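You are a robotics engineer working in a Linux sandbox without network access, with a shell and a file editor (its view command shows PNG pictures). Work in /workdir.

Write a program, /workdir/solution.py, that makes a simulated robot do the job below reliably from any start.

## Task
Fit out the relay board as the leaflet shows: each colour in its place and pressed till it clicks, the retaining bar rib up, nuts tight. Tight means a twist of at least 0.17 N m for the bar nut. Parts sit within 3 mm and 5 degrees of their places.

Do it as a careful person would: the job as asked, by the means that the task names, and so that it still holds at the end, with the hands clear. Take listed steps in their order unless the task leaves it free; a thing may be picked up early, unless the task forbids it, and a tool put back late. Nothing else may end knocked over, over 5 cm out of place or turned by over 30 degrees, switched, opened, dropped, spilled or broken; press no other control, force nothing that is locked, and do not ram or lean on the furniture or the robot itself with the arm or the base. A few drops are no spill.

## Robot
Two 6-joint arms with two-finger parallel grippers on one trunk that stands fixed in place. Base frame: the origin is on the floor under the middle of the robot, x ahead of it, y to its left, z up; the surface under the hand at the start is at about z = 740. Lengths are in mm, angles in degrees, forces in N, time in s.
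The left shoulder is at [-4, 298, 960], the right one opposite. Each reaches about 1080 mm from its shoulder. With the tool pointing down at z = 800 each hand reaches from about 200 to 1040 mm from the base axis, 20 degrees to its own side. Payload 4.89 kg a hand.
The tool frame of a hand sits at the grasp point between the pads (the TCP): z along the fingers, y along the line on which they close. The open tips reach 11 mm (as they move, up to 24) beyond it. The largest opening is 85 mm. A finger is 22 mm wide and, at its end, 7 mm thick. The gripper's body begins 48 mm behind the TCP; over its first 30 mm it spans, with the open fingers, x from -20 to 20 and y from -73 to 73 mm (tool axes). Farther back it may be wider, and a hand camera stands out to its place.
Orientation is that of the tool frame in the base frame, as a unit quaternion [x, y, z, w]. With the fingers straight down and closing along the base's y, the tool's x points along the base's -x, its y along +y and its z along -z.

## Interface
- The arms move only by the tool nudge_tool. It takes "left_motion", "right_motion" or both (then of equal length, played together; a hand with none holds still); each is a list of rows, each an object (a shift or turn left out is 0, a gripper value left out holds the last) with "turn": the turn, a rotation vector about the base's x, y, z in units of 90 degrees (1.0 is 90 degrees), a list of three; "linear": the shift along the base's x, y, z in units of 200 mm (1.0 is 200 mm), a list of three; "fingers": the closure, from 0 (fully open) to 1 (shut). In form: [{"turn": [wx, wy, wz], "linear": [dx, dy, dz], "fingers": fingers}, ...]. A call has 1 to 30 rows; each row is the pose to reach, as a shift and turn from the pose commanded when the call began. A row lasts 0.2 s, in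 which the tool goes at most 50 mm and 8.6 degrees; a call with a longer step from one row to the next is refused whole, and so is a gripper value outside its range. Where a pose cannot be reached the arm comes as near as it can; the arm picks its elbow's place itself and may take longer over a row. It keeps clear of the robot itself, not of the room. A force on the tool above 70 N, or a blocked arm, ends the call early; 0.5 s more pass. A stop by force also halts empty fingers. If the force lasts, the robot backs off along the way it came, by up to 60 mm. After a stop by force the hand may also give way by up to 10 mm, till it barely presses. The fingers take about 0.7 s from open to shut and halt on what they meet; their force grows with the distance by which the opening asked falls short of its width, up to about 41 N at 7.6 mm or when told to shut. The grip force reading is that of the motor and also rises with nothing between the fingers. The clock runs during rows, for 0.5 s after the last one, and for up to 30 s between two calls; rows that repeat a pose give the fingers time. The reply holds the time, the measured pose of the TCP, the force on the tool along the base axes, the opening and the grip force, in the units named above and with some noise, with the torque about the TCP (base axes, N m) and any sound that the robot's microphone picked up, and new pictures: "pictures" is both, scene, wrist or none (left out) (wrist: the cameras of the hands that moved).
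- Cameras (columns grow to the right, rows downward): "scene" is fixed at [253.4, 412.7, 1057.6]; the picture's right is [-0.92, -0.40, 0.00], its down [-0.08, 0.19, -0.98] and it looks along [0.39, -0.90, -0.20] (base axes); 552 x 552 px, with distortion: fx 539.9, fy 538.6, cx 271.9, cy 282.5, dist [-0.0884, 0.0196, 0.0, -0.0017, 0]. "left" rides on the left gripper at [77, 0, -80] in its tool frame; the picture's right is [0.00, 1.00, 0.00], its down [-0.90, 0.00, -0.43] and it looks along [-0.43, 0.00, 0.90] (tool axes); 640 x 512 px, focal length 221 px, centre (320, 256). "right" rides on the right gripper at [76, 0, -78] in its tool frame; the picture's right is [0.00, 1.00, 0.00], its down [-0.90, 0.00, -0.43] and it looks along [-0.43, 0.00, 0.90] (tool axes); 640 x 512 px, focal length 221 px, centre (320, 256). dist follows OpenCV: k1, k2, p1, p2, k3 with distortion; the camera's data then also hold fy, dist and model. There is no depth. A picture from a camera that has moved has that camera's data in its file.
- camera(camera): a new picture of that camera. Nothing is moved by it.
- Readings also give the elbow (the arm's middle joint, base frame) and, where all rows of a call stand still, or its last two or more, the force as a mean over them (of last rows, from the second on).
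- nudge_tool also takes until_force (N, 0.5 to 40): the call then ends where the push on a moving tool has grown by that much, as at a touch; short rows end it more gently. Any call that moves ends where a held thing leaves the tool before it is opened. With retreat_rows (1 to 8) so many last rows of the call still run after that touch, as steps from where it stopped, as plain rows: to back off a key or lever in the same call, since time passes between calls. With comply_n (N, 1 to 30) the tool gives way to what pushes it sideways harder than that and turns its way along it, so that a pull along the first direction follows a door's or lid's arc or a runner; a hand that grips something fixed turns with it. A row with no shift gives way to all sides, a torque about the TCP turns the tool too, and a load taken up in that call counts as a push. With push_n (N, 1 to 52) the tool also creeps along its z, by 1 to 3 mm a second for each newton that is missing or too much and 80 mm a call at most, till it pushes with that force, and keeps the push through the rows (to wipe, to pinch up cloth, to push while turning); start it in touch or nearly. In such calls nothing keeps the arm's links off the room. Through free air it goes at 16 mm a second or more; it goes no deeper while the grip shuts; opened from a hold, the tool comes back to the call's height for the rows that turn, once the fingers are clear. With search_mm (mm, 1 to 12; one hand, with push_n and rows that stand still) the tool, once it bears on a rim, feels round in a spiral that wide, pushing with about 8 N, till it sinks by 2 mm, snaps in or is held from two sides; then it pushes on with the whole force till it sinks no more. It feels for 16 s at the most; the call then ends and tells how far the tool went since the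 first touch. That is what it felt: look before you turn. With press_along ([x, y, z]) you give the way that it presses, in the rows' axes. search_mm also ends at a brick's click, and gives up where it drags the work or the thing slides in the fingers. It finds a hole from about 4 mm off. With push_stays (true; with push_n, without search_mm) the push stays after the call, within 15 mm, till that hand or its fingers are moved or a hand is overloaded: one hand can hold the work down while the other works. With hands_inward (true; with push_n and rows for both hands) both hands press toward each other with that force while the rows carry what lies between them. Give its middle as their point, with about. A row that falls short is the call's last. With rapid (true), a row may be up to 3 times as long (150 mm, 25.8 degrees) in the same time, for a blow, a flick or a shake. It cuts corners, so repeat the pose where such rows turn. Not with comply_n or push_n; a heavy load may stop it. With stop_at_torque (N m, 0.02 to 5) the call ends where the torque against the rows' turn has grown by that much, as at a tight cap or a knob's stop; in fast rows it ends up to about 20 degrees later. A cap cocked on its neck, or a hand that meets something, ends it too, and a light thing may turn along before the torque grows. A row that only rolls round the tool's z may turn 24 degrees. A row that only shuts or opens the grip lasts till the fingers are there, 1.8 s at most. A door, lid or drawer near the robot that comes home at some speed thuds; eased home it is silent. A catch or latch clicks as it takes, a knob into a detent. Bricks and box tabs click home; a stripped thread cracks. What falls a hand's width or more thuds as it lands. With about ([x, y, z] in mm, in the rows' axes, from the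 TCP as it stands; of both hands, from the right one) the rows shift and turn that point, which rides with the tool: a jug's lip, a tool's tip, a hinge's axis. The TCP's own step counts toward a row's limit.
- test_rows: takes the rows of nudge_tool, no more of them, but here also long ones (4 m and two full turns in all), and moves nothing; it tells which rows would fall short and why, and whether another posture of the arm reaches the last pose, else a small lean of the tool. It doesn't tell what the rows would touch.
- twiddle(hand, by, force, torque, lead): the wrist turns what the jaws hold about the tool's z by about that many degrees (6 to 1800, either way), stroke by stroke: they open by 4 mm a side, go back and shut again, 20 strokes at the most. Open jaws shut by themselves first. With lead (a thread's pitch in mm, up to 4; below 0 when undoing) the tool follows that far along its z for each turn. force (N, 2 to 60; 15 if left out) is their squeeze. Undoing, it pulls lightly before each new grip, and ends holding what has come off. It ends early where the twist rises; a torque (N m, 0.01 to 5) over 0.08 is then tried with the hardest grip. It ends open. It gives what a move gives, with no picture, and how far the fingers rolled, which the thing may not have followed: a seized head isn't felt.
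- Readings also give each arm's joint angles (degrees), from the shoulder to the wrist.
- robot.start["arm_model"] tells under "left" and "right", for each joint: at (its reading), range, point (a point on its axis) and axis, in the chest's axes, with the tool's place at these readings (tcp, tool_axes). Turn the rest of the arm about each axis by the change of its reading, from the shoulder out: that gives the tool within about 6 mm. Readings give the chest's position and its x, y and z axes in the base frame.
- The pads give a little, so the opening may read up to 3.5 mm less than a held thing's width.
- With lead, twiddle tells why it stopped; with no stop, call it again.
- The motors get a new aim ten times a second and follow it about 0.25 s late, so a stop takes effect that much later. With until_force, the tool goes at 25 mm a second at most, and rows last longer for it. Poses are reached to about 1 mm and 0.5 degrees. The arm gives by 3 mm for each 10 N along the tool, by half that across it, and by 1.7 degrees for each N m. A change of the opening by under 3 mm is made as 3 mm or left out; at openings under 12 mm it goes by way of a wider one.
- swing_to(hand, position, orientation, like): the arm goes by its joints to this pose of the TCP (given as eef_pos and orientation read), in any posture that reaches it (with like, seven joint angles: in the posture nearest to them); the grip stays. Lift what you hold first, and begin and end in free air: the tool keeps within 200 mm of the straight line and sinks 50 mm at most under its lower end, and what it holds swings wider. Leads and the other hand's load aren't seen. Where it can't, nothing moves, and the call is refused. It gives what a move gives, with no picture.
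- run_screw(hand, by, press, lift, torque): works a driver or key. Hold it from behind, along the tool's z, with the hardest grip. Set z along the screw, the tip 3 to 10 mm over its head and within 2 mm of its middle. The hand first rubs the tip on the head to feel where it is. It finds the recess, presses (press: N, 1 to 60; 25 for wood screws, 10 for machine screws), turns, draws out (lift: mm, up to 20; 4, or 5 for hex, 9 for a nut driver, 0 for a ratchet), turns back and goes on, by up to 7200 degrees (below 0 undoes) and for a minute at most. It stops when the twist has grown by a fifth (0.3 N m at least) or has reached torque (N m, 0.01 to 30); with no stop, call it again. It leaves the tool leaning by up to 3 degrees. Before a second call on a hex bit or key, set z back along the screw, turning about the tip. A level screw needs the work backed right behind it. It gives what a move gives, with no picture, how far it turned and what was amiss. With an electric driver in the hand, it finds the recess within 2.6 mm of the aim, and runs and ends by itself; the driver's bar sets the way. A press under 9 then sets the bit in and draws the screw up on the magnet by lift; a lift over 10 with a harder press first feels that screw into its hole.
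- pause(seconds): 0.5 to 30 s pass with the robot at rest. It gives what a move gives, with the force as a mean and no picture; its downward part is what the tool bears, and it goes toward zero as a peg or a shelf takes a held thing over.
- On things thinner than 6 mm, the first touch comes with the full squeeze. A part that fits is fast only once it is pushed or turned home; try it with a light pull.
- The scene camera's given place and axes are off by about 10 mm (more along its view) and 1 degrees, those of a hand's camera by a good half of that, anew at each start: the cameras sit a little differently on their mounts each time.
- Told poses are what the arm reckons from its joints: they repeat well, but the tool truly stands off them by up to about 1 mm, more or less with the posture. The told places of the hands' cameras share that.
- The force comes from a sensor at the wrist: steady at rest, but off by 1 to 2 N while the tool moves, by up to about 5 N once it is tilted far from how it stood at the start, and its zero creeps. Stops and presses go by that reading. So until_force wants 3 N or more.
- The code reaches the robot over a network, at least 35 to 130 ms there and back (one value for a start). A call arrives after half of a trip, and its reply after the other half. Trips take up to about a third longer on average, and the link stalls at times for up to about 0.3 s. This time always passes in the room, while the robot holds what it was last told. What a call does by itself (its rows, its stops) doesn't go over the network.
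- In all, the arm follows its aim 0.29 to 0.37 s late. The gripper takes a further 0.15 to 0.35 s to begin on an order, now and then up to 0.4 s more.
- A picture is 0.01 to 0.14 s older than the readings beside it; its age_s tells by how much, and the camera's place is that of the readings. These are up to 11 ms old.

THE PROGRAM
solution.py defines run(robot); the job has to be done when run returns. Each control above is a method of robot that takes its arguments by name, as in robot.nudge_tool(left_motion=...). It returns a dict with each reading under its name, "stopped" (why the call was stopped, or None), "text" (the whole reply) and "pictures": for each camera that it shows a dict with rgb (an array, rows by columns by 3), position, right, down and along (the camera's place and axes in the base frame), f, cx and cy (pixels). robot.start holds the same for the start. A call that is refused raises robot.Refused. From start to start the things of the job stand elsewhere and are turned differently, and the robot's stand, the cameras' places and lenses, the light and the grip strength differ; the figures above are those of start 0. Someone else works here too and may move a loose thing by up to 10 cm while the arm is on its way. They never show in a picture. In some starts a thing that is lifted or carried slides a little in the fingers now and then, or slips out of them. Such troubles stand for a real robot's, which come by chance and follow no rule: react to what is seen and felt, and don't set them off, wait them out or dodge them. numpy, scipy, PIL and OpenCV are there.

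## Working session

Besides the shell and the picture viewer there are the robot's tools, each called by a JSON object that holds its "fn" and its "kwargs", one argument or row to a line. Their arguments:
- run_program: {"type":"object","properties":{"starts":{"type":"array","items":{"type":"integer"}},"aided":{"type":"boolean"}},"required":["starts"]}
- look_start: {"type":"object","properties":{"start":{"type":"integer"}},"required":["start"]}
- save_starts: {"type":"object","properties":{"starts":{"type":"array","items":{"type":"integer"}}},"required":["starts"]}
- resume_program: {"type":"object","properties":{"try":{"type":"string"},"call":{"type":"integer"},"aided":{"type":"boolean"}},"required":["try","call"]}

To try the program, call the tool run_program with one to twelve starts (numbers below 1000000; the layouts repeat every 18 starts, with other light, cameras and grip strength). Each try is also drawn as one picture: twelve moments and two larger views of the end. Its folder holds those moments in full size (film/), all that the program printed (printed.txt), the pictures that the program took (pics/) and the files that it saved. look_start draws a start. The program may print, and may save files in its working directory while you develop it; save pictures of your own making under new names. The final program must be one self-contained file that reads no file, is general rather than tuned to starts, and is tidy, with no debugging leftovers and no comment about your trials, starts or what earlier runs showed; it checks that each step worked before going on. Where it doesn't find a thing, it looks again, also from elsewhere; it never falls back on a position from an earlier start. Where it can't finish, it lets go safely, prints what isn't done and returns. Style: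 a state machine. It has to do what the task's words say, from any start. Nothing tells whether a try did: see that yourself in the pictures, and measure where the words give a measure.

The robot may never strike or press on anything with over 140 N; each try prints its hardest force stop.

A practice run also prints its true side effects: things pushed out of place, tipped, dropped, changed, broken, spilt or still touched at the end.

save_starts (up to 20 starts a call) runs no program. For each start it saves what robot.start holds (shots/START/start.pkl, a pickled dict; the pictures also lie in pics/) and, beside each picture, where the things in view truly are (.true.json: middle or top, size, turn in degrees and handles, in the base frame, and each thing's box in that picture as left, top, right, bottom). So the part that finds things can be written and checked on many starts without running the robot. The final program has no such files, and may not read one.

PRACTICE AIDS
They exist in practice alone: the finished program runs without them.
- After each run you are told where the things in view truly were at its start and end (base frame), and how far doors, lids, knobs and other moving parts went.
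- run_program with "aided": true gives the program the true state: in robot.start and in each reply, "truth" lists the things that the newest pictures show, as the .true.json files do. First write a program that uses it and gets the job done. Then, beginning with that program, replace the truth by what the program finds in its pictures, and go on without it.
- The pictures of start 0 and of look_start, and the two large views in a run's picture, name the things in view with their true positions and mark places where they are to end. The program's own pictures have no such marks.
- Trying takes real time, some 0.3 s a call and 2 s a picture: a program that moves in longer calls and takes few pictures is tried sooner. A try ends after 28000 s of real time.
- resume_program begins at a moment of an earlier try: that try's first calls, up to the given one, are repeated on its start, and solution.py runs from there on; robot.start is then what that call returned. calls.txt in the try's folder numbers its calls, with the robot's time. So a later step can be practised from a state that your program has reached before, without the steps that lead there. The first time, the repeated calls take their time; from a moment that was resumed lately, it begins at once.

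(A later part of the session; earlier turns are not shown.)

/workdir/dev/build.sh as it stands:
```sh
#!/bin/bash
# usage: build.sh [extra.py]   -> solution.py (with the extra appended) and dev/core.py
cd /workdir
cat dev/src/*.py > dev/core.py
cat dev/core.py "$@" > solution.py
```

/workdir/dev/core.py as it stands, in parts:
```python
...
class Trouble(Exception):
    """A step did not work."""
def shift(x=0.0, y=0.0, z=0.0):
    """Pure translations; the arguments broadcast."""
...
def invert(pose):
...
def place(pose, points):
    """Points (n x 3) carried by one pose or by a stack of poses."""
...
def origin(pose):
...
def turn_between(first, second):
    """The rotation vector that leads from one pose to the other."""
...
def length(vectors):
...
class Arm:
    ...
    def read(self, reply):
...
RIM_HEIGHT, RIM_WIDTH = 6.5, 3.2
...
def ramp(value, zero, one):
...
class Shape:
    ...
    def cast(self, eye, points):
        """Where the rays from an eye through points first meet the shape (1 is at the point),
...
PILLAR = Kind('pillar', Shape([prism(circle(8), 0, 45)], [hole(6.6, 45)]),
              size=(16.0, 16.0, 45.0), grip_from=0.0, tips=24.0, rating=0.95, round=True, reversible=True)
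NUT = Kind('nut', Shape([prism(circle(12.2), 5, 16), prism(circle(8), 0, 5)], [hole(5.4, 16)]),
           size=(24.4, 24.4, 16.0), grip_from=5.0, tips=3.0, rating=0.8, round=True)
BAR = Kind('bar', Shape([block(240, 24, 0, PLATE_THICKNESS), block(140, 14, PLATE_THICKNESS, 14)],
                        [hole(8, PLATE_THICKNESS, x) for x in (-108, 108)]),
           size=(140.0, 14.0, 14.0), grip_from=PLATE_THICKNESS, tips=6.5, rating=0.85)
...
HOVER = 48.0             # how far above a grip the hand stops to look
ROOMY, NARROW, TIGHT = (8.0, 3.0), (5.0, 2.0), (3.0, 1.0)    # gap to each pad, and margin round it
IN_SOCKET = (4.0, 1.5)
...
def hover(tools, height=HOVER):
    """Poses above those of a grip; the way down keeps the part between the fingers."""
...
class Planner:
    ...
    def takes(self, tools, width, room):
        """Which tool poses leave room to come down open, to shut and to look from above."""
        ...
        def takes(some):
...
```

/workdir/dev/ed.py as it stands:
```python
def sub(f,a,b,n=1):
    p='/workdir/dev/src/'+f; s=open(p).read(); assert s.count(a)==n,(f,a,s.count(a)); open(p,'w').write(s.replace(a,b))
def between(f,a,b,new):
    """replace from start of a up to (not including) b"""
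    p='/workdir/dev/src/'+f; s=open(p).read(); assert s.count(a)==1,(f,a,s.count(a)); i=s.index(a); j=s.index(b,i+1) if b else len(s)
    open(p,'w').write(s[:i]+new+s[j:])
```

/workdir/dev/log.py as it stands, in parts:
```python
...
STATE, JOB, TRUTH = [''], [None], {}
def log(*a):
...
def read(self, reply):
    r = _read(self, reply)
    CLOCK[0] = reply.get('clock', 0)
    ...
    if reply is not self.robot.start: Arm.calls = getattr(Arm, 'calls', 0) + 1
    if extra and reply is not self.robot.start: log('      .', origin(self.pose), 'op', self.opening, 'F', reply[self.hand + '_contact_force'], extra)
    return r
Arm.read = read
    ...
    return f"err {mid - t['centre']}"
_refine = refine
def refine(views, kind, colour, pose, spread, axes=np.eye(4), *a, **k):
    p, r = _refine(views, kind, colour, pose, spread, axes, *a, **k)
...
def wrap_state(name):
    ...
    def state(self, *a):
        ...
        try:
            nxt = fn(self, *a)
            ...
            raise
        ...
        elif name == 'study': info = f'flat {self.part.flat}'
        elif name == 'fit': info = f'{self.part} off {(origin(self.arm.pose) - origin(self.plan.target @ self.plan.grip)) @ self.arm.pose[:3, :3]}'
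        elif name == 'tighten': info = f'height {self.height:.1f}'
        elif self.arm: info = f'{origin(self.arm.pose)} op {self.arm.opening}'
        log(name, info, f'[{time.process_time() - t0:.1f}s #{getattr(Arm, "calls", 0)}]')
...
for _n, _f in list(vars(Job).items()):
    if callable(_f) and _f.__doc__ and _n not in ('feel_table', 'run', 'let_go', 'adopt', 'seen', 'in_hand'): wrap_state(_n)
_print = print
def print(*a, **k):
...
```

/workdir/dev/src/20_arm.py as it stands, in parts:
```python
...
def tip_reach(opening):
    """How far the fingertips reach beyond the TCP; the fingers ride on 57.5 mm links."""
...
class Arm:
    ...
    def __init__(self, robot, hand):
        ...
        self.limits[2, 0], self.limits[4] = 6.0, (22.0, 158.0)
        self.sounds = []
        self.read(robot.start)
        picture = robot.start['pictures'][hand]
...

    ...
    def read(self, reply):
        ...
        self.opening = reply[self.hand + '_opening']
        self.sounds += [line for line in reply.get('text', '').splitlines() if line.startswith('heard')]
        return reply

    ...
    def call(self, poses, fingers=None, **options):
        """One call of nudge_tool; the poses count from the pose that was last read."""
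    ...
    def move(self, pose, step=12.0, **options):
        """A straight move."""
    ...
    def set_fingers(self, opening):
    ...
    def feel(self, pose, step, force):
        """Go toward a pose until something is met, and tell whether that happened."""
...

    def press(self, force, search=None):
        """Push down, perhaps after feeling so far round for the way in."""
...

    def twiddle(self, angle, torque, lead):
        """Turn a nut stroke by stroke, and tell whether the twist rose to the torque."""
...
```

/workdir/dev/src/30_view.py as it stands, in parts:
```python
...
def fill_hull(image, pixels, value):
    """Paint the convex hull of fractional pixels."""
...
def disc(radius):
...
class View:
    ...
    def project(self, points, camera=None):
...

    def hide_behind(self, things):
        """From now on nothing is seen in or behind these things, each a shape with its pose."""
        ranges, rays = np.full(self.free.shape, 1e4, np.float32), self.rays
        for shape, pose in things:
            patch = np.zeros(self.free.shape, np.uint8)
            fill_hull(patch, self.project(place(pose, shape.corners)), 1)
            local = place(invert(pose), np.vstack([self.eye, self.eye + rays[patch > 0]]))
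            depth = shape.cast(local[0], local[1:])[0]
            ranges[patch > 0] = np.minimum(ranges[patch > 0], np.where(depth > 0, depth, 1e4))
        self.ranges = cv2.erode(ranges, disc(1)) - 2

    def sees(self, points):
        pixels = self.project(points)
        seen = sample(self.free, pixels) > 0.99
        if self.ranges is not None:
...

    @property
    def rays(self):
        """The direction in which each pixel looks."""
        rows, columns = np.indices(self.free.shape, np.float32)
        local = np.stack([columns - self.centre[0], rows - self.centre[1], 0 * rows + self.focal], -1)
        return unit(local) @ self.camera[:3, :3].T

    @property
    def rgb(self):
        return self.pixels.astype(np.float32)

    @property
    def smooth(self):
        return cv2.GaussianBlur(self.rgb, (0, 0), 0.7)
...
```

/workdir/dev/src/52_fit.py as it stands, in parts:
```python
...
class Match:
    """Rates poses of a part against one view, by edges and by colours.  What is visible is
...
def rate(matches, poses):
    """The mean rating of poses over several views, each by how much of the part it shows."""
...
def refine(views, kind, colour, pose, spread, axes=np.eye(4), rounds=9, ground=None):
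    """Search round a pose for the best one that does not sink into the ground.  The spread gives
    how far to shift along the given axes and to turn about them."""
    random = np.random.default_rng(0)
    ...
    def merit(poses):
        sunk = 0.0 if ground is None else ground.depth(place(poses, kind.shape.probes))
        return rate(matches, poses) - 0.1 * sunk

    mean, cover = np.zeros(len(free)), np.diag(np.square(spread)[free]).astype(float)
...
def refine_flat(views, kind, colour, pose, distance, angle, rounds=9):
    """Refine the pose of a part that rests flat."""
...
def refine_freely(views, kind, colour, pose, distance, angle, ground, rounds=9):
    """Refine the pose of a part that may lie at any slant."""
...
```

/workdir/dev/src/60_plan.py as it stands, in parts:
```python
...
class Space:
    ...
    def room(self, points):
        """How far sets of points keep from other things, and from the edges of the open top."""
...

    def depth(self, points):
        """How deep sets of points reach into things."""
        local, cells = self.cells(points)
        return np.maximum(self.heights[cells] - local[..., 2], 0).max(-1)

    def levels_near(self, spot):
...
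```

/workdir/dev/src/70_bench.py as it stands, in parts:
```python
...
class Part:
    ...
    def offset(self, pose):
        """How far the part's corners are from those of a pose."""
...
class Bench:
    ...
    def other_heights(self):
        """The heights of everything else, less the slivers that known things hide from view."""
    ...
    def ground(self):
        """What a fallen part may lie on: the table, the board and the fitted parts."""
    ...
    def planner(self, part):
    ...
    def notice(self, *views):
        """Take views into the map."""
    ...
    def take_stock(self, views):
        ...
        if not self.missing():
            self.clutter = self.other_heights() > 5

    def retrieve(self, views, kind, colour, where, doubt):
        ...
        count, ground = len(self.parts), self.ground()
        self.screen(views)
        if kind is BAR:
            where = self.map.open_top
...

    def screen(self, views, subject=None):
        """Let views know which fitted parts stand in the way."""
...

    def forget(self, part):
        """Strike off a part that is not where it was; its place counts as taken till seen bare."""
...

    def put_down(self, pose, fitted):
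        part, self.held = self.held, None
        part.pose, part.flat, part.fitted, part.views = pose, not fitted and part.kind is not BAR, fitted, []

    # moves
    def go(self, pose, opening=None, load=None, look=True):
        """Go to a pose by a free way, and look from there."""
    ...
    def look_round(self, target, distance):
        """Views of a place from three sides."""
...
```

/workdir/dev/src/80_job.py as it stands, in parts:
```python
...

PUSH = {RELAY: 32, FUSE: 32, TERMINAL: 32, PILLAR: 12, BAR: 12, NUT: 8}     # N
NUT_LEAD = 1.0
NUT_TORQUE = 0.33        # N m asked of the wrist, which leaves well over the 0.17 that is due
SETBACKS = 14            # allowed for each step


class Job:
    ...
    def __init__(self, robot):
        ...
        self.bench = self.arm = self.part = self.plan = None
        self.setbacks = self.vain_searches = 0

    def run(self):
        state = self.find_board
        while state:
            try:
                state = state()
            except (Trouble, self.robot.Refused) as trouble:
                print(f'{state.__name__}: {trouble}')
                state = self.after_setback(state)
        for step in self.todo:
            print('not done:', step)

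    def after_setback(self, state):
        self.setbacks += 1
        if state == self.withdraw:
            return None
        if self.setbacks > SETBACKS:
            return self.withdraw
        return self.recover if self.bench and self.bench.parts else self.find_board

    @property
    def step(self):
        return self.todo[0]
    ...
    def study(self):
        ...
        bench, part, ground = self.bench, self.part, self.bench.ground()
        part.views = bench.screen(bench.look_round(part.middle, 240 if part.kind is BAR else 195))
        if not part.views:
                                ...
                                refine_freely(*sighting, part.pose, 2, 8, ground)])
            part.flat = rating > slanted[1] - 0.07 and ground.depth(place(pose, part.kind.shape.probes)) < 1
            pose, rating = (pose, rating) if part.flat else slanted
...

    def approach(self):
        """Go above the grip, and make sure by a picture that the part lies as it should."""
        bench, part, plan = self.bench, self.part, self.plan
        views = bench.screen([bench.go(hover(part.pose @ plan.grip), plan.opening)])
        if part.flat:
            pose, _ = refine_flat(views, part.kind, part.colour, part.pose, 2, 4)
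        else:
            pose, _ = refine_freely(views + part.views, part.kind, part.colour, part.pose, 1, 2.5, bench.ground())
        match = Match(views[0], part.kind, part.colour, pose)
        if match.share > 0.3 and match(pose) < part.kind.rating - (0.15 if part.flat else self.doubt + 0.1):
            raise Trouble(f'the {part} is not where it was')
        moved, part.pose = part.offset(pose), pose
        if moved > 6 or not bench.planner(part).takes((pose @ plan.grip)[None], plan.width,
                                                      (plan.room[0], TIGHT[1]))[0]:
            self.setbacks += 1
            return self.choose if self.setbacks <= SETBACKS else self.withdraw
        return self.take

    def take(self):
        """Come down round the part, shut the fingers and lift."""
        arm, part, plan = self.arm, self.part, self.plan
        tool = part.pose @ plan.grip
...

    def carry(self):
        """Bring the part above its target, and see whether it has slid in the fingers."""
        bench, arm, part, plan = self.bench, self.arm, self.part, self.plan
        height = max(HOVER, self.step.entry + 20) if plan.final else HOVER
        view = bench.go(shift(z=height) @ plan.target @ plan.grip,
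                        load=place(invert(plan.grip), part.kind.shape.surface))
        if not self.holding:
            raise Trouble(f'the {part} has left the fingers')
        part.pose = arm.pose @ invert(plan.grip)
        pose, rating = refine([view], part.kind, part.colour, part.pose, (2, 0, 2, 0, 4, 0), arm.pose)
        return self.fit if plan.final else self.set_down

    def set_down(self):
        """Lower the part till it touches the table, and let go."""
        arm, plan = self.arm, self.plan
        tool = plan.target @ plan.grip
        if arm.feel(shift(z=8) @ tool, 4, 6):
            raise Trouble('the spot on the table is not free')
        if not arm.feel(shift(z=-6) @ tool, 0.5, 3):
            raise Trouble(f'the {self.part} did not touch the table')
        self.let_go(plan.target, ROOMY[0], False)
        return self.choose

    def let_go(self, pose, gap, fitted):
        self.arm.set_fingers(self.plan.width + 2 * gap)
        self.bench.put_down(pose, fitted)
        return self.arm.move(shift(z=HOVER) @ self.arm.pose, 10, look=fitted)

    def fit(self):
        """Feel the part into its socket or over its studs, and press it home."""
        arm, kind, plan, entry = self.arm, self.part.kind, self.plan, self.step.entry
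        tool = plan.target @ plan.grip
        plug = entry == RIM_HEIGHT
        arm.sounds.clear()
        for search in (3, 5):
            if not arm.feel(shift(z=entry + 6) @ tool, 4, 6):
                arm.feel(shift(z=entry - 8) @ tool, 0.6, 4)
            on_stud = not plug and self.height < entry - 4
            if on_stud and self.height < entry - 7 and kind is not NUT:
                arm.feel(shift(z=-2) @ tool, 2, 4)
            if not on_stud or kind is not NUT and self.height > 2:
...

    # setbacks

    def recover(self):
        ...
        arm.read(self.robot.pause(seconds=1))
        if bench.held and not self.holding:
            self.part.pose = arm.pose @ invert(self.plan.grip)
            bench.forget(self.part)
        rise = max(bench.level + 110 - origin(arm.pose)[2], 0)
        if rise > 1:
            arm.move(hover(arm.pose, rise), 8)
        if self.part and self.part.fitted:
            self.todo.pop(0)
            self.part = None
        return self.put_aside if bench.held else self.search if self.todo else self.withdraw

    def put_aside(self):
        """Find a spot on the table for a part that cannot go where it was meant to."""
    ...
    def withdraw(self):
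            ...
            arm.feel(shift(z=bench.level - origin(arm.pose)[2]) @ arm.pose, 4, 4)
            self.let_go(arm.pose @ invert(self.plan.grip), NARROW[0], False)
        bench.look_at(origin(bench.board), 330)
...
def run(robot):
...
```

```bash
cd /workdir; cat > /tmp/e.py <<'EOF'
import sys; sys.path.insert(0,'/workdir/dev')
from ed import *
between('20_arm.py',"    def press(self","    def twiddle",'''    def feel_round(self, width, force):
        """Feel round in a spiral for the way in, and follow it down till a force bears."""
        self.call([self.pose] * 5, push_n=force, press_along=[0, 0, -1], search_mm=width)

''')
sub('20_arm.py',"        self.sounds = []\n","        self.heard_snap = False\n")
sub('20_arm.py',"""        self.sounds += [line for line in reply.get('text', '').splitlines() if line.startswith('heard')]
""","""        self.heard_snap |= any(line.startswith('heard') and 'snap' in line
                               for line in reply.get('text', '').splitlines())
""")

between('30_view.py',"    def hide_behind","    def sees",'''    def hide_behind(self, things):
        """From now on nothing is seen in or behind these things.  Each is a shape, its pose, and
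        whether what lies before it is to be left out as well."""
        ranges, rays = np.full(self.free.shape, 1e4, np.float32), self.rays
        for shape, pose, wholly in things:
            patch = np.zeros(self.free.shape, np.uint8)
            fill_hull(patch, self.project(place(pose, shape.corners)), 1)
            local = place(invert(pose), np.vstack([self.eye, self.eye + rays[patch > 0]]))
            depth = shape.cast(local[0], local[1:])[0]
            depth[np.isfinite(depth) & wholly] = 1
            ranges[patch > 0] = np.minimum(ranges[patch > 0], np.where(depth > 0, depth, 1e4))
        self.ranges = cv2.erode(ranges, disc(1)) - 2

''')
between('70_bench.py',"    def screen(","    def forget",'''    def screen(self, views, colour, subject=None):
        """Let views know which fitted parts stand in the way, or have the colour that is sought."""
        for view in views:
            view.hide_behind([(part.kind.shape, part.pose, part.colour == colour)
                              for part in self.parts if part.fitted and part is not subject])
        return views

''')
sub('70_bench.py',"        self.screen(views)\n","        self.screen(views, colour)\n")
sub('70_bench.py',"self.clutter = self.other_heights() > 5","self.clutter = cv2.dilate(self.other_heights(), disc(3)) > 0")

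sub('60_plan.py','''    def depth(self, points):
        """How deep sets of points reach into things."""
        local, cells = self.cells(points)
        return np.maximum(self.heights[cells] - local[..., 2], 0).max(-1)
''','''    def clearance(self, points):
        """How far sets of points keep above things; less than zero where they reach into them."""
        local, cells = self.cells(points)
        return (local[..., 2] - self.heights[cells]).min(-1)
''')
sub('52_fit.py','''        sunk = 0.0 if ground is None else ground.depth(place(poses, kind.shape.probes))
        return rate(matches, poses) - 0.1 * sunk
''','''        gap = 0.0 if ground is None else ground.clearance(place(poses, kind.shape.probes))
        return rate(matches, poses) - 0.1 * np.maximum(-gap, 0) - 0.3 * ramp(gap, 8, 28)
''')
sub('52_fit.py',"the best one that does not sink into the ground.  The spread gives\n    how far","the best one that rests on the ground, if that is given.  The\n    spread tells how far")

f='80_job.py'
between(f,"PUSH = {","NUT_LEAD",'''SEARCH_WIDTHS = (3, 5)   # of the spirals in which a way in is felt for
PLUG_PUSHES = (20, 30, 40)       # N, tried in turn till a plug has snapped in
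''')
sub(f,"SETBACKS = 14            # allowed for each step\n","SETBACKS, STATES = 14, 200       # allowed for each step\n")
sub(f,"        self.setbacks = self.vain_searches = 0\n\n    def run","        self.setbacks = self.vain_searches = self.states = 0\n\n    def run")
between(f,"    def run(self)","    @property",'''    def run(self):
        state = self.find_board
        while state:
            self.states += 1
            if self.setbacks > SETBACKS or self.states > STATES:
                state = self.withdraw
            try:
                state = state()
            except (Trouble, self.robot.Refused) as trouble:
                print(f'{state.__name__}: {trouble}')
                state = self.after_setback(state)
        for step in self.todo:
            print('not done:', step)

    def after_setback(self, state):
        self.setbacks += 1
        if state == self.withdraw:
            return None
        return self.recover if self.bench and self.bench.parts else self.find_board

''')
sub(f,'''    @property
    def height(self):
        """How far the held part is above its target."""
        return origin(self.arm.pose)[2] - origin(self.plan.target @ self.plan.grip)[2]
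''','''    @property
    def held_pose(self):
        return self.arm.pose @ invert(self.plan.grip)

    @property
    def height(self):
        """How far the held part is above its target."""
        return origin(self.held_pose)[2] - origin(self.plan.target)[2]

    def above_target(self, height):
        """The pose of the tool that has the held part so far above its target."""
        return shift(z=height) @ self.plan.target @ self.plan.grip
''')
sub(f,"part.views = bench.screen(bench.look_round(part.middle, 240 if part.kind is BAR else 195))",
      "part.views = bench.screen(bench.look_round(part.middle, 240 if part.kind is BAR else 195), part.colour)")
sub(f,"part.flat = rating > slanted[1] - 0.07 and ground.depth(place(pose, part.kind.shape.probes)) < 1",
      "on_table = ground.clearance(place(pose, part.kind.shape.probes)) > -1\n            part.flat = on_table and rating > slanted[1] - 0.07")
between(f,"    def approach(self)","    def take(self)",'''    def approach(self):
        """Go above the grip, and make sure by a picture that the part lies as it should."""
        bench, part, plan = self.bench, self.part, self.plan
        views = bench.screen([bench.go(hover(part.pose @ plan.grip), plan.opening)], part.colour)
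        if part.flat:
            pose, _ = refine_flat(views, part.kind, part.colour, part.pose, 2, 4)
        else:
            pose, _ = refine_freely(views + part.views, part.kind, part.colour, part.pose, 1, 2.5, bench.ground())
        match, moved = Match(views[0], part.kind, part.colour, pose), part.offset(pose)
        allowance = self.doubt + 0.1 if part.views else 0.1
        unlike = match.share > 0.3 and match(pose) < part.kind.rating - allowance
        if not part.views and (unlike or moved > 4.5):
            return self.study
        if unlike:
            self.ruled_out.append(part.middle)
            raise Trouble(f'the {part} is not where it was')
        tools, part.pose = np.array([part.pose, pose]) @ plan.grip, pose
        free = bench.planner(part).takes(tools, plan.width, (plan.room[0], TIGHT[1]))
        return self.take if moved < 6 and (free[1] or free[0] and moved < 3) else self.choose

''')
between(f,"    def carry(self)","    # setbacks",'''    def carry(self):
        """Bring the part above its target."""
        part, plan = self.part, self.plan
        height = max(HOVER, self.step.entry + 20) if plan.final else HOVER
        self.bench.go(self.above_target(height), load=place(invert(plan.grip), part.kind.shape.surface),
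                      look=False)
        self.make_sure_of_hold()
        if not plan.final:
            return self.set_down
        return {NUT: self.start_nut, PILLAR: self.slip_on, BAR: self.slip_on}.get(part.kind, self.plug_in)

    def make_sure_of_hold(self):
        if not self.holding:
            raise Trouble(f'the {self.part} has left the fingers')

    def set_down(self):
        """Lower the part till it touches the table, and let go."""
        for height, step, force in ((8, 4, 6), (-6, 0.5, 3), (-20, 0.5, 3)):
            if self.arm.feel(self.above_target(height), step, force):
                break
        if self.height > 14:
            raise Trouble('the spot on the table is not free')
        as_planned = abs(self.height) < 3.5 and not self.setbacks
        self.let_go(self.plan.target, ROOMY[0])
        self.part.flat = as_planned and self.part.kind is not BAR
        return self.choose

    def let_go(self, pose, gap):
        self.arm.set_fingers(self.plan.width + 2 * gap)
        self.bench.put_down(pose)
        self.arm.move(shift(z=HOVER) @ self.arm.pose, 10)

    # fitting a part

    def lower_to_entry(self):
        """Lower the part from above its socket or stud till it meets that, or is a little way in."""
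        arm, entry = self.arm, self.step.entry
        if self.height < entry + 5:
            arm.move(shift(z=entry + 8 - self.height) @ arm.pose, 5)
        if not arm.feel(self.above_target(entry + 6), 4, 6):
            arm.feel(self.above_target(entry - 8), 0.6, 4)

    def plug_in(self):
        """Feel a plug into its socket, hold it upright there and push it in."""
        arm = self.arm
        arm.heard_snap = False
        for width in SEARCH_WIDTHS:
            self.lower_to_entry()
            arm.feel_round(width, 8)
            self.make_sure_of_hold()
            entered = self.height < RIM_HEIGHT - 1.8
            if entered or arm.heard_snap:
                break
        upright = shift(*origin(self.held_pose) - origin(self.plan.target)) @ self.above_target(0)
        arm.move(upright)
        arm.feel(shift(z=-35) @ upright, 1.2, PLUG_PUSHES[0] + 4)
        if not entered and not arm.heard_snap:
            raise Trouble(f'the {self.step} did not go in')
        self.let_go(self.plan.target, IN_SOCKET[0])
        self.part.fitted = arm.heard_snap
        return self.press_home

    def press_home(self):
        """Press on a plug's top with the shut fingers, so that it has snapped in and sits square."""
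        arm, part = self.arm, self.part
        top = self.above_target(part.kind.size[2] + tip_reach(0) - origin(self.plan.grip)[2])
        top[:2, 3] = origin(part.pose)[:2]
        arm.set_fingers(1)
        met = arm.feel(shift(z=6) @ top, 4, 6) or arm.feel(shift(z=-4) @ top, 0.8, 4)
        for force in PLUG_PUSHES if met else ():
            arm.feel(shift(z=-32) @ top, 1.1, force)
            if arm.heard_snap:
                break
        part.fitted = met and arm.heard_snap
        arm.move(shift(z=25) @ top, 8)
        if not part.fitted:
            raise Trouble(f'the {self.step} did not snap in')
        return self.check

    def slip_on(self):
        """Feel a pillar or the bar over the studs, and push it down to its seat."""
        arm, entry = self.arm, self.step.entry
        for width in SEARCH_WIDTHS:
            self.lower_to_entry()
            if self.height < entry - 7:
                arm.feel(self.above_target(-2), 2, 4)
            if self.height > 1.5:
                arm.feel_round(width, 12)
            if 1.5 < self.height < entry - 4:
                arm.feel(shift(z=-self.height - 20) @ arm.pose, 1.2, 22)
            self.make_sure_of_hold()
            if self.height < 2.5:
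                self.let_go(self.plan.target, IN_SOCKET[0])
                self.part.fitted = True
                return self.check
        raise Trouble(f'the {self.step} did not go down')

    def start_nut(self):
        """Feel a nut onto its stud, where it sinks as far as its thread begins."""
        for width in SEARCH_WIDTHS:
            self.lower_to_entry()
            if self.height > self.step.entry - 4:
                self.arm.feel_round(width, 8)
            self.make_sure_of_hold()
            if self.height < self.step.entry - 3:
                return self.tighten
        raise Trouble(f'the {self.step} did not go on')

    def tighten(self):
        """Run the nut down its stud until the twist rises; take it off again if it will not seat."""
        arm = self.arm
        tight = any(arm.twiddle(1080, NUT_TORQUE, NUT_LEAD) for _ in range(3))
        if tight and self.height < 2.5:
            self.let_go(self.plan.target, IN_SOCKET[0] + 2)
            self.part.fitted = True
            return self.check
        for _ in range(4):
            if not self.holding:
                arm.twiddle(-1080, 2 * NUT_TORQUE, -NUT_LEAD)
        raise Trouble(f'the {self.step} did not seat')

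    def check(self):
        """Make sure by pictures that the part stays in its place."""
        bench, part = self.bench, self.part

        def in_place(views):
            pose, rating = refine_flat(bench.screen(views, part.colour, part), part.kind, part.colour,
                                       part.pose, 1, 0, 5)
            return rating > 0.5 and part.offset(pose) < 5

        view = self.arm.move(self.above_target(HOVER), opening=self.plan.opening, look=True)
        bench.notice(view)
        if not in_place([view]) and not in_place(bench.look_round(part.middle, 210)):
            part.fitted = False
            raise Trouble(f'the {self.step} has not stayed there')
        return self.tick_off

    def tick_off(self):
        """Count the step as done."""
        print('done:', self.todo.pop(0))
        self.ruled_out = []
        self.setbacks = self.vain_searches = self.states = 0
        return self.choose

''')
between(f,"        if bench.held and not self.holding:","    def put_aside",'''        if bench.held and not self.holding:
            self.part.pose = self.held_pose
            bench.forget(self.part)
        rise = max(bench.level + 110 - origin(arm.pose)[2], 0)
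        if rise > 1:
            arm.move(hover(arm.pose, rise), 8)
        if self.part and self.part.fitted:
            return self.tick_off
        return self.put_aside if bench.held else self.search if self.todo else self.withdraw

''')
sub(f,"self.let_go(arm.pose @ invert(self.plan.grip), NARROW[0], False)","self.let_go(self.held_pose, NARROW[0])")
sub('70_bench.py','''    def put_down(self, pose, fitted):
        part, self.held = self.held, None
        part.pose, part.flat, part.fitted, part.views = pose, not fitted and part.kind is not BAR, fitted, []
''','''    def put_down(self, pose):
        part, self.held = self.held, None
        part.pose, part.flat, part.views = pose, False, []
''')
EOF
python3 /tmp/e.py; grep -n "depth(\|screen(\|\.press(\|sounds" dev/src/*.py
```

```text
dev/src/70_bench.py:152:        self.screen(views, colour)
dev/src/70_bench.py:163:    def screen(self, views, colour, subject=None):
dev/src/80_job.py:218:        part.views = bench.screen(bench.look_round(part.middle, 240 if part.kind is BAR else 195), part.colour)
dev/src/80_job.py:266:        views = bench.screen([bench.go(hover(part.pose @ plan.grip), plan.opening)], part.colour)
dev/src/80_job.py:428:            pose, rating = refine_flat(bench.screen(views, part.colour, part), part.kind, part.colour,
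```

```bash
cd /workdir; cat > /tmp/e.py <<'EOF'
import sys; sys.path.insert(0,'/workdir/dev')
from ed import *
f='80_job.py'
sub(f,"""        arm, part = self.arm, self.part
        top = self.above_target(part.kind.size[2] + tip_reach(0) - origin(self.plan.grip)[2])
        top[:2, 3] = origin(part.pose)[:2]
""","""        arm, part, grip = self.arm, self.part, self.plan.grip
        top = part.pose @ shift(*Z * (part.kind.size[2] + tip_reach(0)) - origin(grip)) @ grip
""")
sub(f,"arm.move(shift(z=25) @ top, 8)","arm.move(shift(z=35) @ top)")
sub(f,"self.arm.move(self.above_target(HOVER), opening=self.plan.opening, look=True)","self.arm.move(self.arm.pose, look=True)")
s=open('/workdir/dev/log.py').read()
s=s.replace("""        elif name == 'fit': info = f'{self.part} off {(origin(self.arm.pose) - origin(self.plan.target @ self.plan.grip)) @ self.arm.pose[:3, :3]}'
        elif name == 'tighten': info = f'height {self.height:.1f}'
""","""        elif name == 'check': info = true_tilt(self.part)
        elif name == 'set_down': info = f'flat {self.part.flat}'
""")
s=s.replace("'let_go', 'adopt', 'seen', 'in_hand'","'let_go', 'adopt', 'above_target', 'lower_to_entry'")
s=s.replace("""    if extra and reply is not self.robot.start: log('      .', origin(self.pose), 'op', self.opening, 'F', reply[self.hand + '_contact_force'], extra)
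""","""    extra = [l for l in extra if not l.startswith(('hardest', 'stops so'))]
    job = JOB[0]
    where = origin(self.pose)
    if job and job.plan and STATE[0] not in ('take', 'approach', 'map_table'):
        where = f'{STATE[0]} off {(origin(job.held_pose) - origin(job.plan.target))} turn {length(turn_between(job.held_pose, job.plan.target)):.1f}'
    if extra and reply is not self.robot.start: log('      .', where, 'op', self.opening, extra)
""")
s=s.replace("_refine = refine\n","""def true_tilt(part):
    ts = [t for t in TRUTH.get('now', []) if 'centre' in t]
    t = ts and min(ts, key=lambda t: length(part.middle - t['centre']))
    return f"TILT {part} {t['tilt']} {t['foot_top_z']}" if t else ''
_refine = refine
""")
open('/workdir/dev/log.py','w').write(s)
EOF
python3 /tmp/e.py; dev/build.sh; (dev/py dev/det.py 0 2 4 6 8 10 12 14 16 > /tmp/a.txt & dev/py dev/det.py 1 3 5 7 9 11 13 15 17 > /tmp/b.txt; wait); cat /tmp/a.txt /tmp/b.txt; python3 -m pyflakes dev/core.py 2>&1 | head
```

```text
0 16 ['black nut 2.7'] 32
2 16 [] 38
4 16 [] 32
6 16 [] 42
8 16 [] 33
10 16 [] 30
12 16 [] 30
14 16 [] 32
16 16 [] 30
1 16 [] 35
3 16 [] 33
5 16 [] 32
7 16 [] 36
9 16 ['metal bar 5.1'] 35
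11 16 [] 34
13 16 [] 31
15 16 [] 35
17 16 [] 34
python3.13: No module named pyflakes
```

```bash
cd /workdir; dev/build.sh dev/log.py; cp -r dev/src bak/src_05; rm -rf runs/00[2-9]_* runs/01[0-6]_*; (for i in $(seq 1 400); do echo "$(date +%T) $(free -m | awk '/Mem/{print $3,$7}') $(ps -eo rss,comm --sort=-rss | awk 'NR>1&&NR<6{printf "%d ",$1/1024}')"; sleep 15; done > /tmp/mem.log 2>&1 &)
```

```text
(no output)
```

{"fn": "run_program", "kwargs": {
  "starts": [180,182,184,185,186,187,188,190],
  "aided": true
}}

```text
start 180: the program ran to its end; ended at 1776 s after 488 calls; force stops 0; side effects: none; picture: runs/022_start180/film.png
truly, at the start (base frame, mm): retaining bar middle [535.0, -360.0, 761.0], turned -90.0 degrees; pillar middle [489.0, -441.0, 762.0], turned -31.0 degrees; pillar middle [787.0, -342.0, 762.0], turned -14.0 degrees; orange relay middle [567.0, -181.0, 750.0], turned 43.0 degrees; blue relay middle [612.0, -105.0, 750.0], turned -140.0 degrees; blue relay middle [829.0, -233.0, 750.0], turned 47.0 degrees; orange relay middle [485.0, -123.0, 750.0], turned -95.0 degrees; red fuse plug middle [481.0, -373.0, 746.0], turned -13.0 degrees; yellow fuse plug middle [819.0, -398.0, 746.0], turned -30.0 degrees; brown fuse plug middle [739.0, -171.0, 746.0], turned -100.0 degrees; green terminal block middle [609.0, -706.0, 748.0], turned -91.0 degrees; green terminal block middle [634.0, -552.0, 748.0], turned -139.0 degrees; grey terminal block middle [714.0, -520.0, 748.0], turned 95.0 degrees; green terminal block middle [665.0, -603.0, 748.0], turned 54.0 degrees; bar nut middle [787.0, -538.0, 748.0], turned -151.0 degrees; bar nut middle [828.0, -488.0, 748.0], turned -149.0 degrees
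truly, at the end (base frame, mm): retaining bar middle [721.0, -360.0, 806.0], turned -90.0 degrees; pillar middle [722.0, -469.0, 776.0], turned -36.0 degrees; pillar middle [722.0, -252.0, 776.0], turned -5.0 degrees; orange relay middle [722.0, -289.0, 775.0], turned -90.0 degrees; blue relay middle [722.0, -384.0, 774.0], turned 90.0 degrees; blue relay middle [722.0, -336.0, 774.0], turned 90.0 degrees; orange relay middle [722.0, -432.0, 774.0], turned 90.0 degrees; red fuse plug middle [675.0, -305.0, 767.0], turned -90.0 degrees; yellow fuse plug middle [675.0, -360.0, 767.0], turned -90.0 degrees; brown fuse plug middle [675.0, -415.0, 767.0], turned -90.0 degrees; green terminal block middle [632.0, -438.0, 766.0], turned -90.0 degrees; green terminal block middle [632.0, -282.0, 766.0], turned -90.0 degrees; grey terminal block middle [632.0, -386.0, 766.0], turned -90.0 degrees; green terminal block middle [632.0, -334.0, 766.0], turned -90.0 degrees; bar nut middle [722.0, -468.0, 812.0], turned 180.0 degrees; bar nut middle [722.0, -252.0, 812.0], turned -104.0 degrees

start 182: the program crashed; ended at 1139 s after 375 calls; force stops 0; side effects: none; picture: runs/022_start182/film.png
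truly, at the start (base frame, mm): retaining bar middle [704.0, 194.0, 761.0], turned -45.0 degrees; pillar middle [1029.0, 190.0, 762.0], turned 47.0 degrees; pillar middle [1019.0, 272.0, 762.0], turned -21.0 degrees; orange relay middle [921.0, 355.0, 750.0], turned 135.0 degrees; blue relay middle [848.0, 421.0, 750.0], turned 84.0 degrees; blue relay middle [540.0, 332.0, 750.0], turned -160.0 degrees; orange relay middle [641.0, 168.0, 750.0], turned 84.0 degrees; red fuse plug middle [691.0, 480.0, 746.0], turned 122.0 degrees; yellow fuse plug middle [623.0, 373.0, 746.0], turned -3.0 degrees; brown fuse plug middle [637.0, 615.0, 746.0], turned -177.0 degrees; green terminal block middle [664.0, 416.0, 748.0], turned -2.0 degrees; green terminal block middle [781.0, 51.0, 748.0], turned 86.0 degrees; grey terminal block middle [880.0, 148.0, 748.0], turned 95.0 degrees; green terminal block middle [1054.0, 227.0, 748.0], turned -60.0 degrees; bar nut middle [996.0, 109.0, 748.0], turned 64.0 degrees; bar nut middle [739.0, 94.0, 748.0], turned 51.0 degrees
truly, at the end (base frame, mm): retaining bar middle [704.0, 194.0, 761.0], turned -45.0 degrees; pillar middle [1029.0, 190.0, 762.0], turned 47.0 degrees; pillar middle [1019.0, 272.0, 762.0], turned -21.0 degrees; orange relay middle [887.0, 276.0, 774.0], turned 135.0 degrees; blue relay middle [819.0, 344.0, 774.0], turned -45.0 degrees; blue relay middle [853.0, 310.0, 774.0], turned -45.0 degrees; orange relay middle [785.0, 378.0, 774.0], turned -45.0 degrees; red fuse plug middle [764.0, 332.0, 767.0], turned -45.0 degrees; yellow fuse plug middle [803.0, 293.0, 767.0], turned 135.0 degrees; brown fuse plug middle [842.0, 255.0, 767.0], turned -45.0 degrees; green terminal block middle [717.0,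 318.0, 766.0], turned -45.0 degrees; green terminal block middle [754.0, 281.0, 766.0], turned 135.0 degrees; grey terminal block middle [791.0, 245.0, 766.0], turned 135.0 degrees; green terminal block middle [1054.0, 227.0, 748.0], turned -60.0 degrees; bar nut middle [996.0, 109.0, 748.0], turned 64.0 degrees; bar nut middle [739.0, 94.0, 748.0], turned 51.0 degrees
Traceback (most recent call last):
  File "solution.py", line 2156, in run
    Job(robot).run()
    ~~~~~~~~~~~~~~^^
  File "solution.py", line 1701, in run
    state = state()
  File "solution.py", line 2229, in state
    nxt = fn(self, *a)
  File "solution.py", line 1919, in search
    if bench.retrieve(bench.look_round(spot, 250), lost.kind, lost.colour,
       ~~~~~~~~~~~~~~^^^^^^^^^^^^^^^^^^^^^^^^^^^^^^^^^^^^^^^^^^^^^^^^^^^^^
  File "solution.py", line 1605, in retrieve
    pose, rating = find_stray(views, ground, kind, colour, where)
                   ~~~~~~~~~~^^^^^^^^^^^^^^^^^^^^^^^^^^^^^^^^^^^^
  File "solution.py", line 2216, in f
    p, r = fn(*a)
           ~~^^^^
  File "solution.py", line 1071, in find_stray
    layers = evidence(views, ground.table, colour, levels) * ((above > 5) & (above < 30))
             ~~~~~~~~~~~~~~~~~~~~~~~~~~~~~~~~~~~~~~~~~~~~~~^~~~~~~~~~~~~~~~~~~~~~~~~~~~~~
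ValueError: operands could not be broadcast together with shapes (9,) (9,307,454)

start 184: the program ran to its end; ended at 1639 s after 448 calls; force stops 0; side effects: none; picture: runs/022_start184/film.png
truly, at the start (base frame, mm): retaining bar middle [485.0, -310.0, 761.0], turned -90.0 degrees; pillar middle [431.0, -321.0, 762.0], turned -95.0 degrees; pillar middle [529.0, -494.0, 762.0], turned -88.0 degrees; orange relay middle [527.0, -394.0, 750.0], turned -168.0 degrees; blue relay middle [761.0, -174.0, 750.0], turned -92.0 degrees; blue relay middle [747.0, -107.0, 750.0], turned 19.0 degrees; orange relay middle [490.0, -83.0, 750.0], turned 43.0 degrees; red fuse plug middle [428.0, -510.0, 746.0], turned 106.0 degrees; yellow fuse plug middle [502.0, 9.0, 746.0], turned -14.0 degrees; brown fuse plug middle [512.0, -144.0, 746.0], turned -131.0 degrees; green terminal block middle [414.0, -281.0, 748.0], turned 18.0 degrees; green terminal block middle [696.0, -563.0, 748.0], turned -120.0 degrees; grey terminal block middle [775.0, -337.0, 748.0], turned 70.0 degrees; green terminal block middle [572.0, -640.0, 748.0], turned -109.0 degrees; bar nut middle [574.0, -536.0, 748.0], turned -94.0 degrees; bar nut middle [620.0, -625.0, 748.0], turned 35.0 degrees
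truly, at the end (base frame, mm): retaining bar middle [672.0, -311.0, 806.0], turned -90.0 degrees; pillar middle [672.0, -202.0, 776.0], turned -79.0 degrees; pillar middle [672.0, -418.0, 776.0], turned -73.0 degrees; orange relay middle [672.0, -382.0, 774.0], turned -90.0 degrees; blue relay middle [672.0, -286.0, 774.0], turned 90.0 degrees; blue relay middle [672.0, -334.0, 774.0], turned 90.0 degrees; orange relay middle [672.0, -238.0, 775.0], turned -90.0 degrees; red fuse plug middle [625.0, -255.0, 767.0], turned -90.0 degrees; yellow fuse plug middle [625.0, -310.0, 767.0], turned -90.0 degrees; brown fuse plug middle [625.0, -365.0, 767.0], turned -90.0 degrees; green terminal block middle [582.0, -232.0, 766.0], turned -90.0 degrees; green terminal block middle [582.0, -284.0, 766.0], turned -90.0 degrees; grey terminal block middle [582.0, -336.0, 766.0], turned -90.0 degrees; green terminal block middle [582.0, -388.0, 766.0], turned -90.0 degrees; bar nut middle [672.0, -202.0, 812.0], turned -3.0 degrees; bar nut middle [672.0, -418.0, 812.0], turned -59.0 degrees

start 185: the program ran to its end; ended at 2000 s after 543 calls; force stops 0; side effects: none; picture: runs/022_start185/film.png
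truly, at the start (base frame, mm): retaining bar middle [700.0, -294.0, 756.0], turned 100.0 degrees; pillar middle [690.0, -501.0, 762.0], turned -36.0 degrees; pillar middle [882.0, -522.0, 762.0], turned -169.0 degrees; orange relay middle [733.0, -134.0, 750.0], turned 46.0 degrees; blue relay middle [629.0, -203.0, 750.0], turned 118.0 degrees; blue relay middle [1030.0, -29.0, 750.0], turned -104.0 degrees; orange relay middle [785.0, -33.0, 750.0], turned 40.0 degrees; red fuse plug middle [874.0, -97.0, 746.0], turned -107.0 degrees; yellow fuse plug middle [654.0, -78.0, 746.0], turned -90.0 degrees; brown fuse plug middle [830.0, -159.0, 746.0], turned -19.0 degrees; green terminal block middle [750.0, -597.0, 748.0], turned 91.0 degrees; green terminal block middle [778.0, -665.0, 748.0], turned 61.0 degrees; grey terminal block middle [929.0, -574.0, 748.0], turned -21.0 degrees; green terminal block middle [921.0, -380.0, 748.0], turned -3.0 degrees; bar nut middle [673.0, -446.0, 748.0], turned 70.0 degrees; bar nut middle [703.0, -589.0, 748.0], turned -80.0 degrees
truly, at the end (base frame, mm): retaining bar middle [872.0, -310.0, 806.0], turned 90.0 degrees; pillar middle [872.0, -418.0, 776.0], turned -23.0 degrees; pillar middle [872.0, -203.0, 776.0], turned -158.0 degrees; orange relay middle [872.0, -239.0, 775.0], turned 90.0 degrees; blue relay middle [872.0, -286.0, 774.0], turned 90.0 degrees; blue relay middle [872.0, -334.0, 774.0], turned 90.0 degrees; orange relay middle [872.0, -382.0, 775.0], turned -90.0 degrees; red fuse plug middle [825.0, -255.0, 767.0], turned 90.0 degrees; yellow fuse plug middle [825.0, -310.0, 767.0], turned -90.0 degrees; brown fuse plug middle [825.0, -365.0, 767.0], turned -90.0 degrees; green terminal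 block middle [782.0, -284.0, 766.0], turned -90.0 degrees; green terminal block middle [782.0, -388.0, 766.0], turned -90.0 degrees; grey terminal block middle [782.0, -336.0, 766.0], turned -90.0 degrees; green terminal block middle [782.0, -232.0, 766.0], turned 90.0 degrees; bar nut middle [872.0, -202.0, 812.0], turned 143.0 degrees; bar nut middle [872.0, -418.0, 812.0], turned -84.0 degrees

start 186: the program ran to its end; ended at 1942 s after 558 calls; force stops 0; side effects: none; picture: runs/022_start186/film.png
truly, at the start (base frame, mm): retaining bar middle [513.0, -391.0, 753.0], turned -92.0 degrees; pillar middle [818.0, -235.0, 762.0], turned 48.0 degrees; pillar middle [727.0, -539.0, 762.0], turned 154.0 degrees; orange relay middle [504.0, -155.0, 750.0], turned -81.0 degrees; blue relay middle [786.0, -368.0, 750.0], turned -27.0 degrees; blue relay middle [551.0, -66.0, 750.0], turned 28.0 degrees; orange relay middle [745.0, -144.0, 750.0], turned -164.0 degrees; red fuse plug middle [659.0, -138.0, 746.0], turned 28.0 degrees; yellow fuse plug middle [742.0, -39.0, 746.0], turned 129.0 degrees; brown fuse plug middle [562.0, -136.0, 746.0], turned -54.0 degrees; green terminal block middle [790.0, -432.0, 748.0], turned -45.0 degrees; green terminal block middle [647.0, -612.0, 748.0], turned 170.0 degrees; grey terminal block middle [719.0, -579.0, 748.0], turned -84.0 degrees; green terminal block middle [580.0, -490.0, 748.0], turned 138.0 degrees; bar nut middle [821.0, -186.0, 748.0], turned -164.0 degrees; bar nut middle [583.0, -387.0, 748.0], turned -107.0 degrees
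truly, at the end (base frame, mm): retaining bar middle [513.0, -391.0, 753.0], turned -92.0 degrees; pillar middle [722.0, -202.0, 776.0], turned 39.0 degrees; pillar middle [722.0, -418.0, 776.0], turned 164.0 degrees; orange relay middle [722.0, -382.0, 774.0], turned -90.0 degrees; blue relay middle [722.0, -286.0, 774.0], turned 90.0 degrees; blue relay middle [722.0, -334.0, 774.0], turned -90.0 degrees; orange relay middle [722.0, -239.0, 775.0], turned 90.0 degrees; red fuse plug middle [675.0, -255.0, 767.0], turned -90.0 degrees; yellow fuse plug middle [675.0, -310.0, 767.0], turned -90.0 degrees; brown fuse plug middle [675.0, -365.0, 767.0], turned -89.0 degrees; green terminal block middle [632.0, -232.0, 766.0], turned -90.0 degrees; green terminal block middle [632.0, -388.0, 766.0], turned -90.0 degrees; grey terminal block middle [632.0, -336.0, 766.0], turned -90.0 degrees; green terminal block middle [632.0, -284.0, 766.0], turned -90.0 degrees; bar nut middle [821.0, -186.0, 748.0], turned -164.0 degrees; bar nut middle [583.0, -387.0, 748.0], turned -107.0 degrees
1942 not done: metal bar on the pillars

start 187: the program ran to its end; ended at 1717 s after 481 calls; force stops 0; side effects: none; picture: runs/022_start187/film.png
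truly, at the start (base frame, mm): retaining bar middle [554.0, -319.0, 755.0], turned 75.0 degrees; pillar middle [656.0, -487.0, 762.0], turned -71.0 degrees; pillar middle [782.0, -490.0, 762.0], turned 82.0 degrees; orange relay middle [844.0, -379.0, 750.0], turned -96.0 degrees; blue relay middle [857.0, -162.0, 750.0], turned -65.0 degrees; blue relay middle [681.0, -19.0, 750.0], turned 164.0 degrees; orange relay middle [616.0, -156.0, 750.0], turned 5.0 degrees; red fuse plug middle [568.0, -95.0, 746.0], turned 43.0 degrees; yellow fuse plug middle [805.0, -62.0, 746.0], turned 47.0 degrees; brown fuse plug middle [840.0, -241.0, 746.0], turned 134.0 degrees; green terminal block middle [724.0, -470.0, 748.0], turned -110.0 degrees; green terminal block middle [919.0, -593.0, 748.0], turned -48.0 degrees; grey terminal block middle [555.0, -478.0, 748.0], turned 172.0 degrees; green terminal block middle [826.0, -439.0, 748.0], turned 104.0 degrees; bar nut middle [821.0, -575.0, 748.0], turned -87.0 degrees; bar nut middle [756.0, -682.0, 748.0], turned -140.0 degrees
truly, at the end (base frame, mm): retaining bar middle [772.0, -309.0, 806.0], turned 90.0 degrees; pillar middle [772.0, -418.0, 776.0], turned -55.0 degrees; pillar middle [772.0, -202.0, 776.0], turned 112.0 degrees; orange relay middle [772.0, -238.0, 774.0], turned 90.0 degrees; blue relay middle [772.0, -286.0, 774.0], turned 90.0 degrees; blue relay middle [772.0, -334.0, 774.0], turned -90.0 degrees; orange relay middle [772.0, -382.0, 775.0], turned 90.0 degrees; red fuse plug middle [725.0, -255.0, 767.0], turned -90.0 degrees; yellow fuse plug middle [725.0, -310.0, 767.0], turned -90.0 degrees; brown fuse plug middle [725.0, -365.0, 767.0], turned -90.0 degrees; green terminal block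 middle [682.0, -284.0, 766.0], turned -90.0 degrees; green terminal block middle [682.0, -388.0, 766.0], turned -90.0 degrees; grey terminal block middle [682.0, -336.0, 766.0], turned -90.0 degrees; green terminal block middle [682.0, -232.0, 766.0], turned 90.0 degrees; bar nut middle [772.0, -202.0, 812.0], turned -8.0 degrees; bar nut middle [772.0, -418.0, 812.0], turned -67.0 degrees

start 188: the program ran to its end; ended at 1778 s after 484 calls; force stops 0; side effects: none; picture: runs/022_start188/film.png
truly, at the start (base frame, mm): retaining bar middle [532.0, -88.0, 747.0], turned 84.0 degrees; pillar middle [649.0, -555.0, 762.0], turned -30.0 degrees; pillar middle [450.0, -593.0, 762.0], turned 36.0 degrees; orange relay middle [431.0, -198.0, 750.0], turned -174.0 degrees; blue relay middle [460.0, 0.0, 750.0], turned -73.0 degrees; blue relay middle [655.0, -102.0, 750.0], turned -9.0 degrees; orange relay middle [733.0, -325.0, 750.0], turned 38.0 degrees; red fuse plug middle [530.0, -267.0, 746.0], turned -145.0 degrees; yellow fuse plug middle [663.0, -158.0, 746.0], turned 176.0 degrees; brown fuse plug middle [443.0, -454.0, 746.0], turned 156.0 degrees; green terminal block middle [529.0, -521.0, 748.0], turned -152.0 degrees; green terminal block middle [539.0, -377.0, 748.0], turned 177.0 degrees; grey terminal block middle [665.0, -464.0, 748.0], turned 135.0 degrees; green terminal block middle [520.0, -422.0, 748.0], turned 9.0 degrees; bar nut middle [465.0, -248.0, 748.0], turned 78.0 degrees; bar nut middle [769.0, -248.0, 748.0], turned -50.0 degrees
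truly, at the end (base frame, mm): retaining bar middle [672.0, -309.0, 806.0], turned 90.0 degrees; pillar middle [672.0, -202.0, 776.0], turned -3.0 degrees; pillar middle [672.0, -418.0, 776.0], turned 66.0 degrees; orange relay middle [672.0, -239.0, 775.0], turned -90.0 degrees; blue relay middle [672.0, -334.0, 774.0], turned -90.0 degrees; blue relay middle [672.0, -286.0, 774.0], turned 90.0 degrees; orange relay middle [672.0, -382.0, 774.0], turned 90.0 degrees; red fuse plug middle [625.0, -255.0, 767.0], turned -90.0 degrees; yellow fuse plug middle [625.0, -310.0, 767.0], turned -90.0 degrees; brown fuse plug middle [625.0, -365.0, 767.0], turned -90.0 degrees; green terminal block middle [582.0, -284.0, 766.0], turned -90.0 degrees; green terminal block middle [582.0, -232.0, 766.0], turned 90.0 degrees; grey terminal block middle [582.0, -336.0, 766.0], turned -90.0 degrees; green terminal block middle [582.0, -388.0, 766.0], turned 90.0 degrees; bar nut middle [672.0, -418.0, 812.0], turned 29.0 degrees; bar nut middle [672.0, -202.0, 812.0], turned 8.0 degrees

start 190: the program ran to its end; ended at 1649 s after 457 calls; force stops 0; side effects: none; picture: runs/022_start190/film.png
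truly, at the start (base frame, mm): retaining bar middle [585.0, -360.0, 761.0], turned -90.0 degrees; pillar middle [621.0, -249.0, 762.0], turned -108.0 degrees; pillar middle [757.0, -571.0, 762.0], turned -134.0 degrees; orange relay middle [905.0, -15.0, 750.0], turned -17.0 degrees; blue relay middle [662.0, -175.0, 750.0], turned 36.0 degrees; blue relay middle [776.0, -129.0, 750.0], turned -30.0 degrees; orange relay middle [833.0, -67.0, 750.0], turned -75.0 degrees; red fuse plug middle [852.0, -476.0, 746.0], turned -175.0 degrees; yellow fuse plug middle [550.0, -187.0, 746.0], turned 177.0 degrees; brown fuse plug middle [622.0, -115.0, 746.0], turned -56.0 degrees; green terminal block middle [613.0, -594.0, 748.0], turned -87.0 degrees; green terminal block middle [840.0, -575.0, 748.0], turned 69.0 degrees; grey terminal block middle [529.0, -397.0, 748.0], turned -76.0 degrees; green terminal block middle [539.0, -575.0, 748.0], turned 104.0 degrees; bar nut middle [894.0, -623.0, 748.0], turned -121.0 degrees; bar nut middle [605.0, -526.0, 748.0], turned -119.0 degrees
truly, at the end (base frame, mm): retaining bar middle [772.0, -360.0, 806.0], turned -90.0 degrees; pillar middle [772.0, -252.0, 776.0], turned -100.0 degrees; pillar middle [772.0, -468.0, 776.0], turned -116.0 degrees; orange relay middle [772.0, -432.0, 774.0], turned -90.0 degrees; blue relay middle [772.0, -336.0, 774.0], turned 90.0 degrees; blue relay middle [772.0, -384.0, 774.0], turned 90.0 degrees; orange relay middle [772.0, -289.0, 775.0], turned -90.0 degrees; red fuse plug middle [725.0, -305.0, 767.0], turned -89.0 degrees; yellow fuse plug middle [725.0, -360.0, 767.0], turned -90.0 degrees; brown fuse plug middle [725.0, -415.0, 767.0], turned -90.0 degrees; green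 terminal block middle [682.0, -334.0, 766.0], turned 90.0 degrees; green terminal block middle [682.0, -438.0, 766.0], turned -90.0 degrees; grey terminal block middle [682.0, -386.0, 766.0], turned -90.0 degrees; green terminal block middle [682.0, -282.0, 766.0], turned -91.0 degrees; bar nut middle [772.0, -468.0, 812.0], turned -168.0 degrees; bar nut middle [772.0, -252.0, 812.0], turned -45.0 degrees
```

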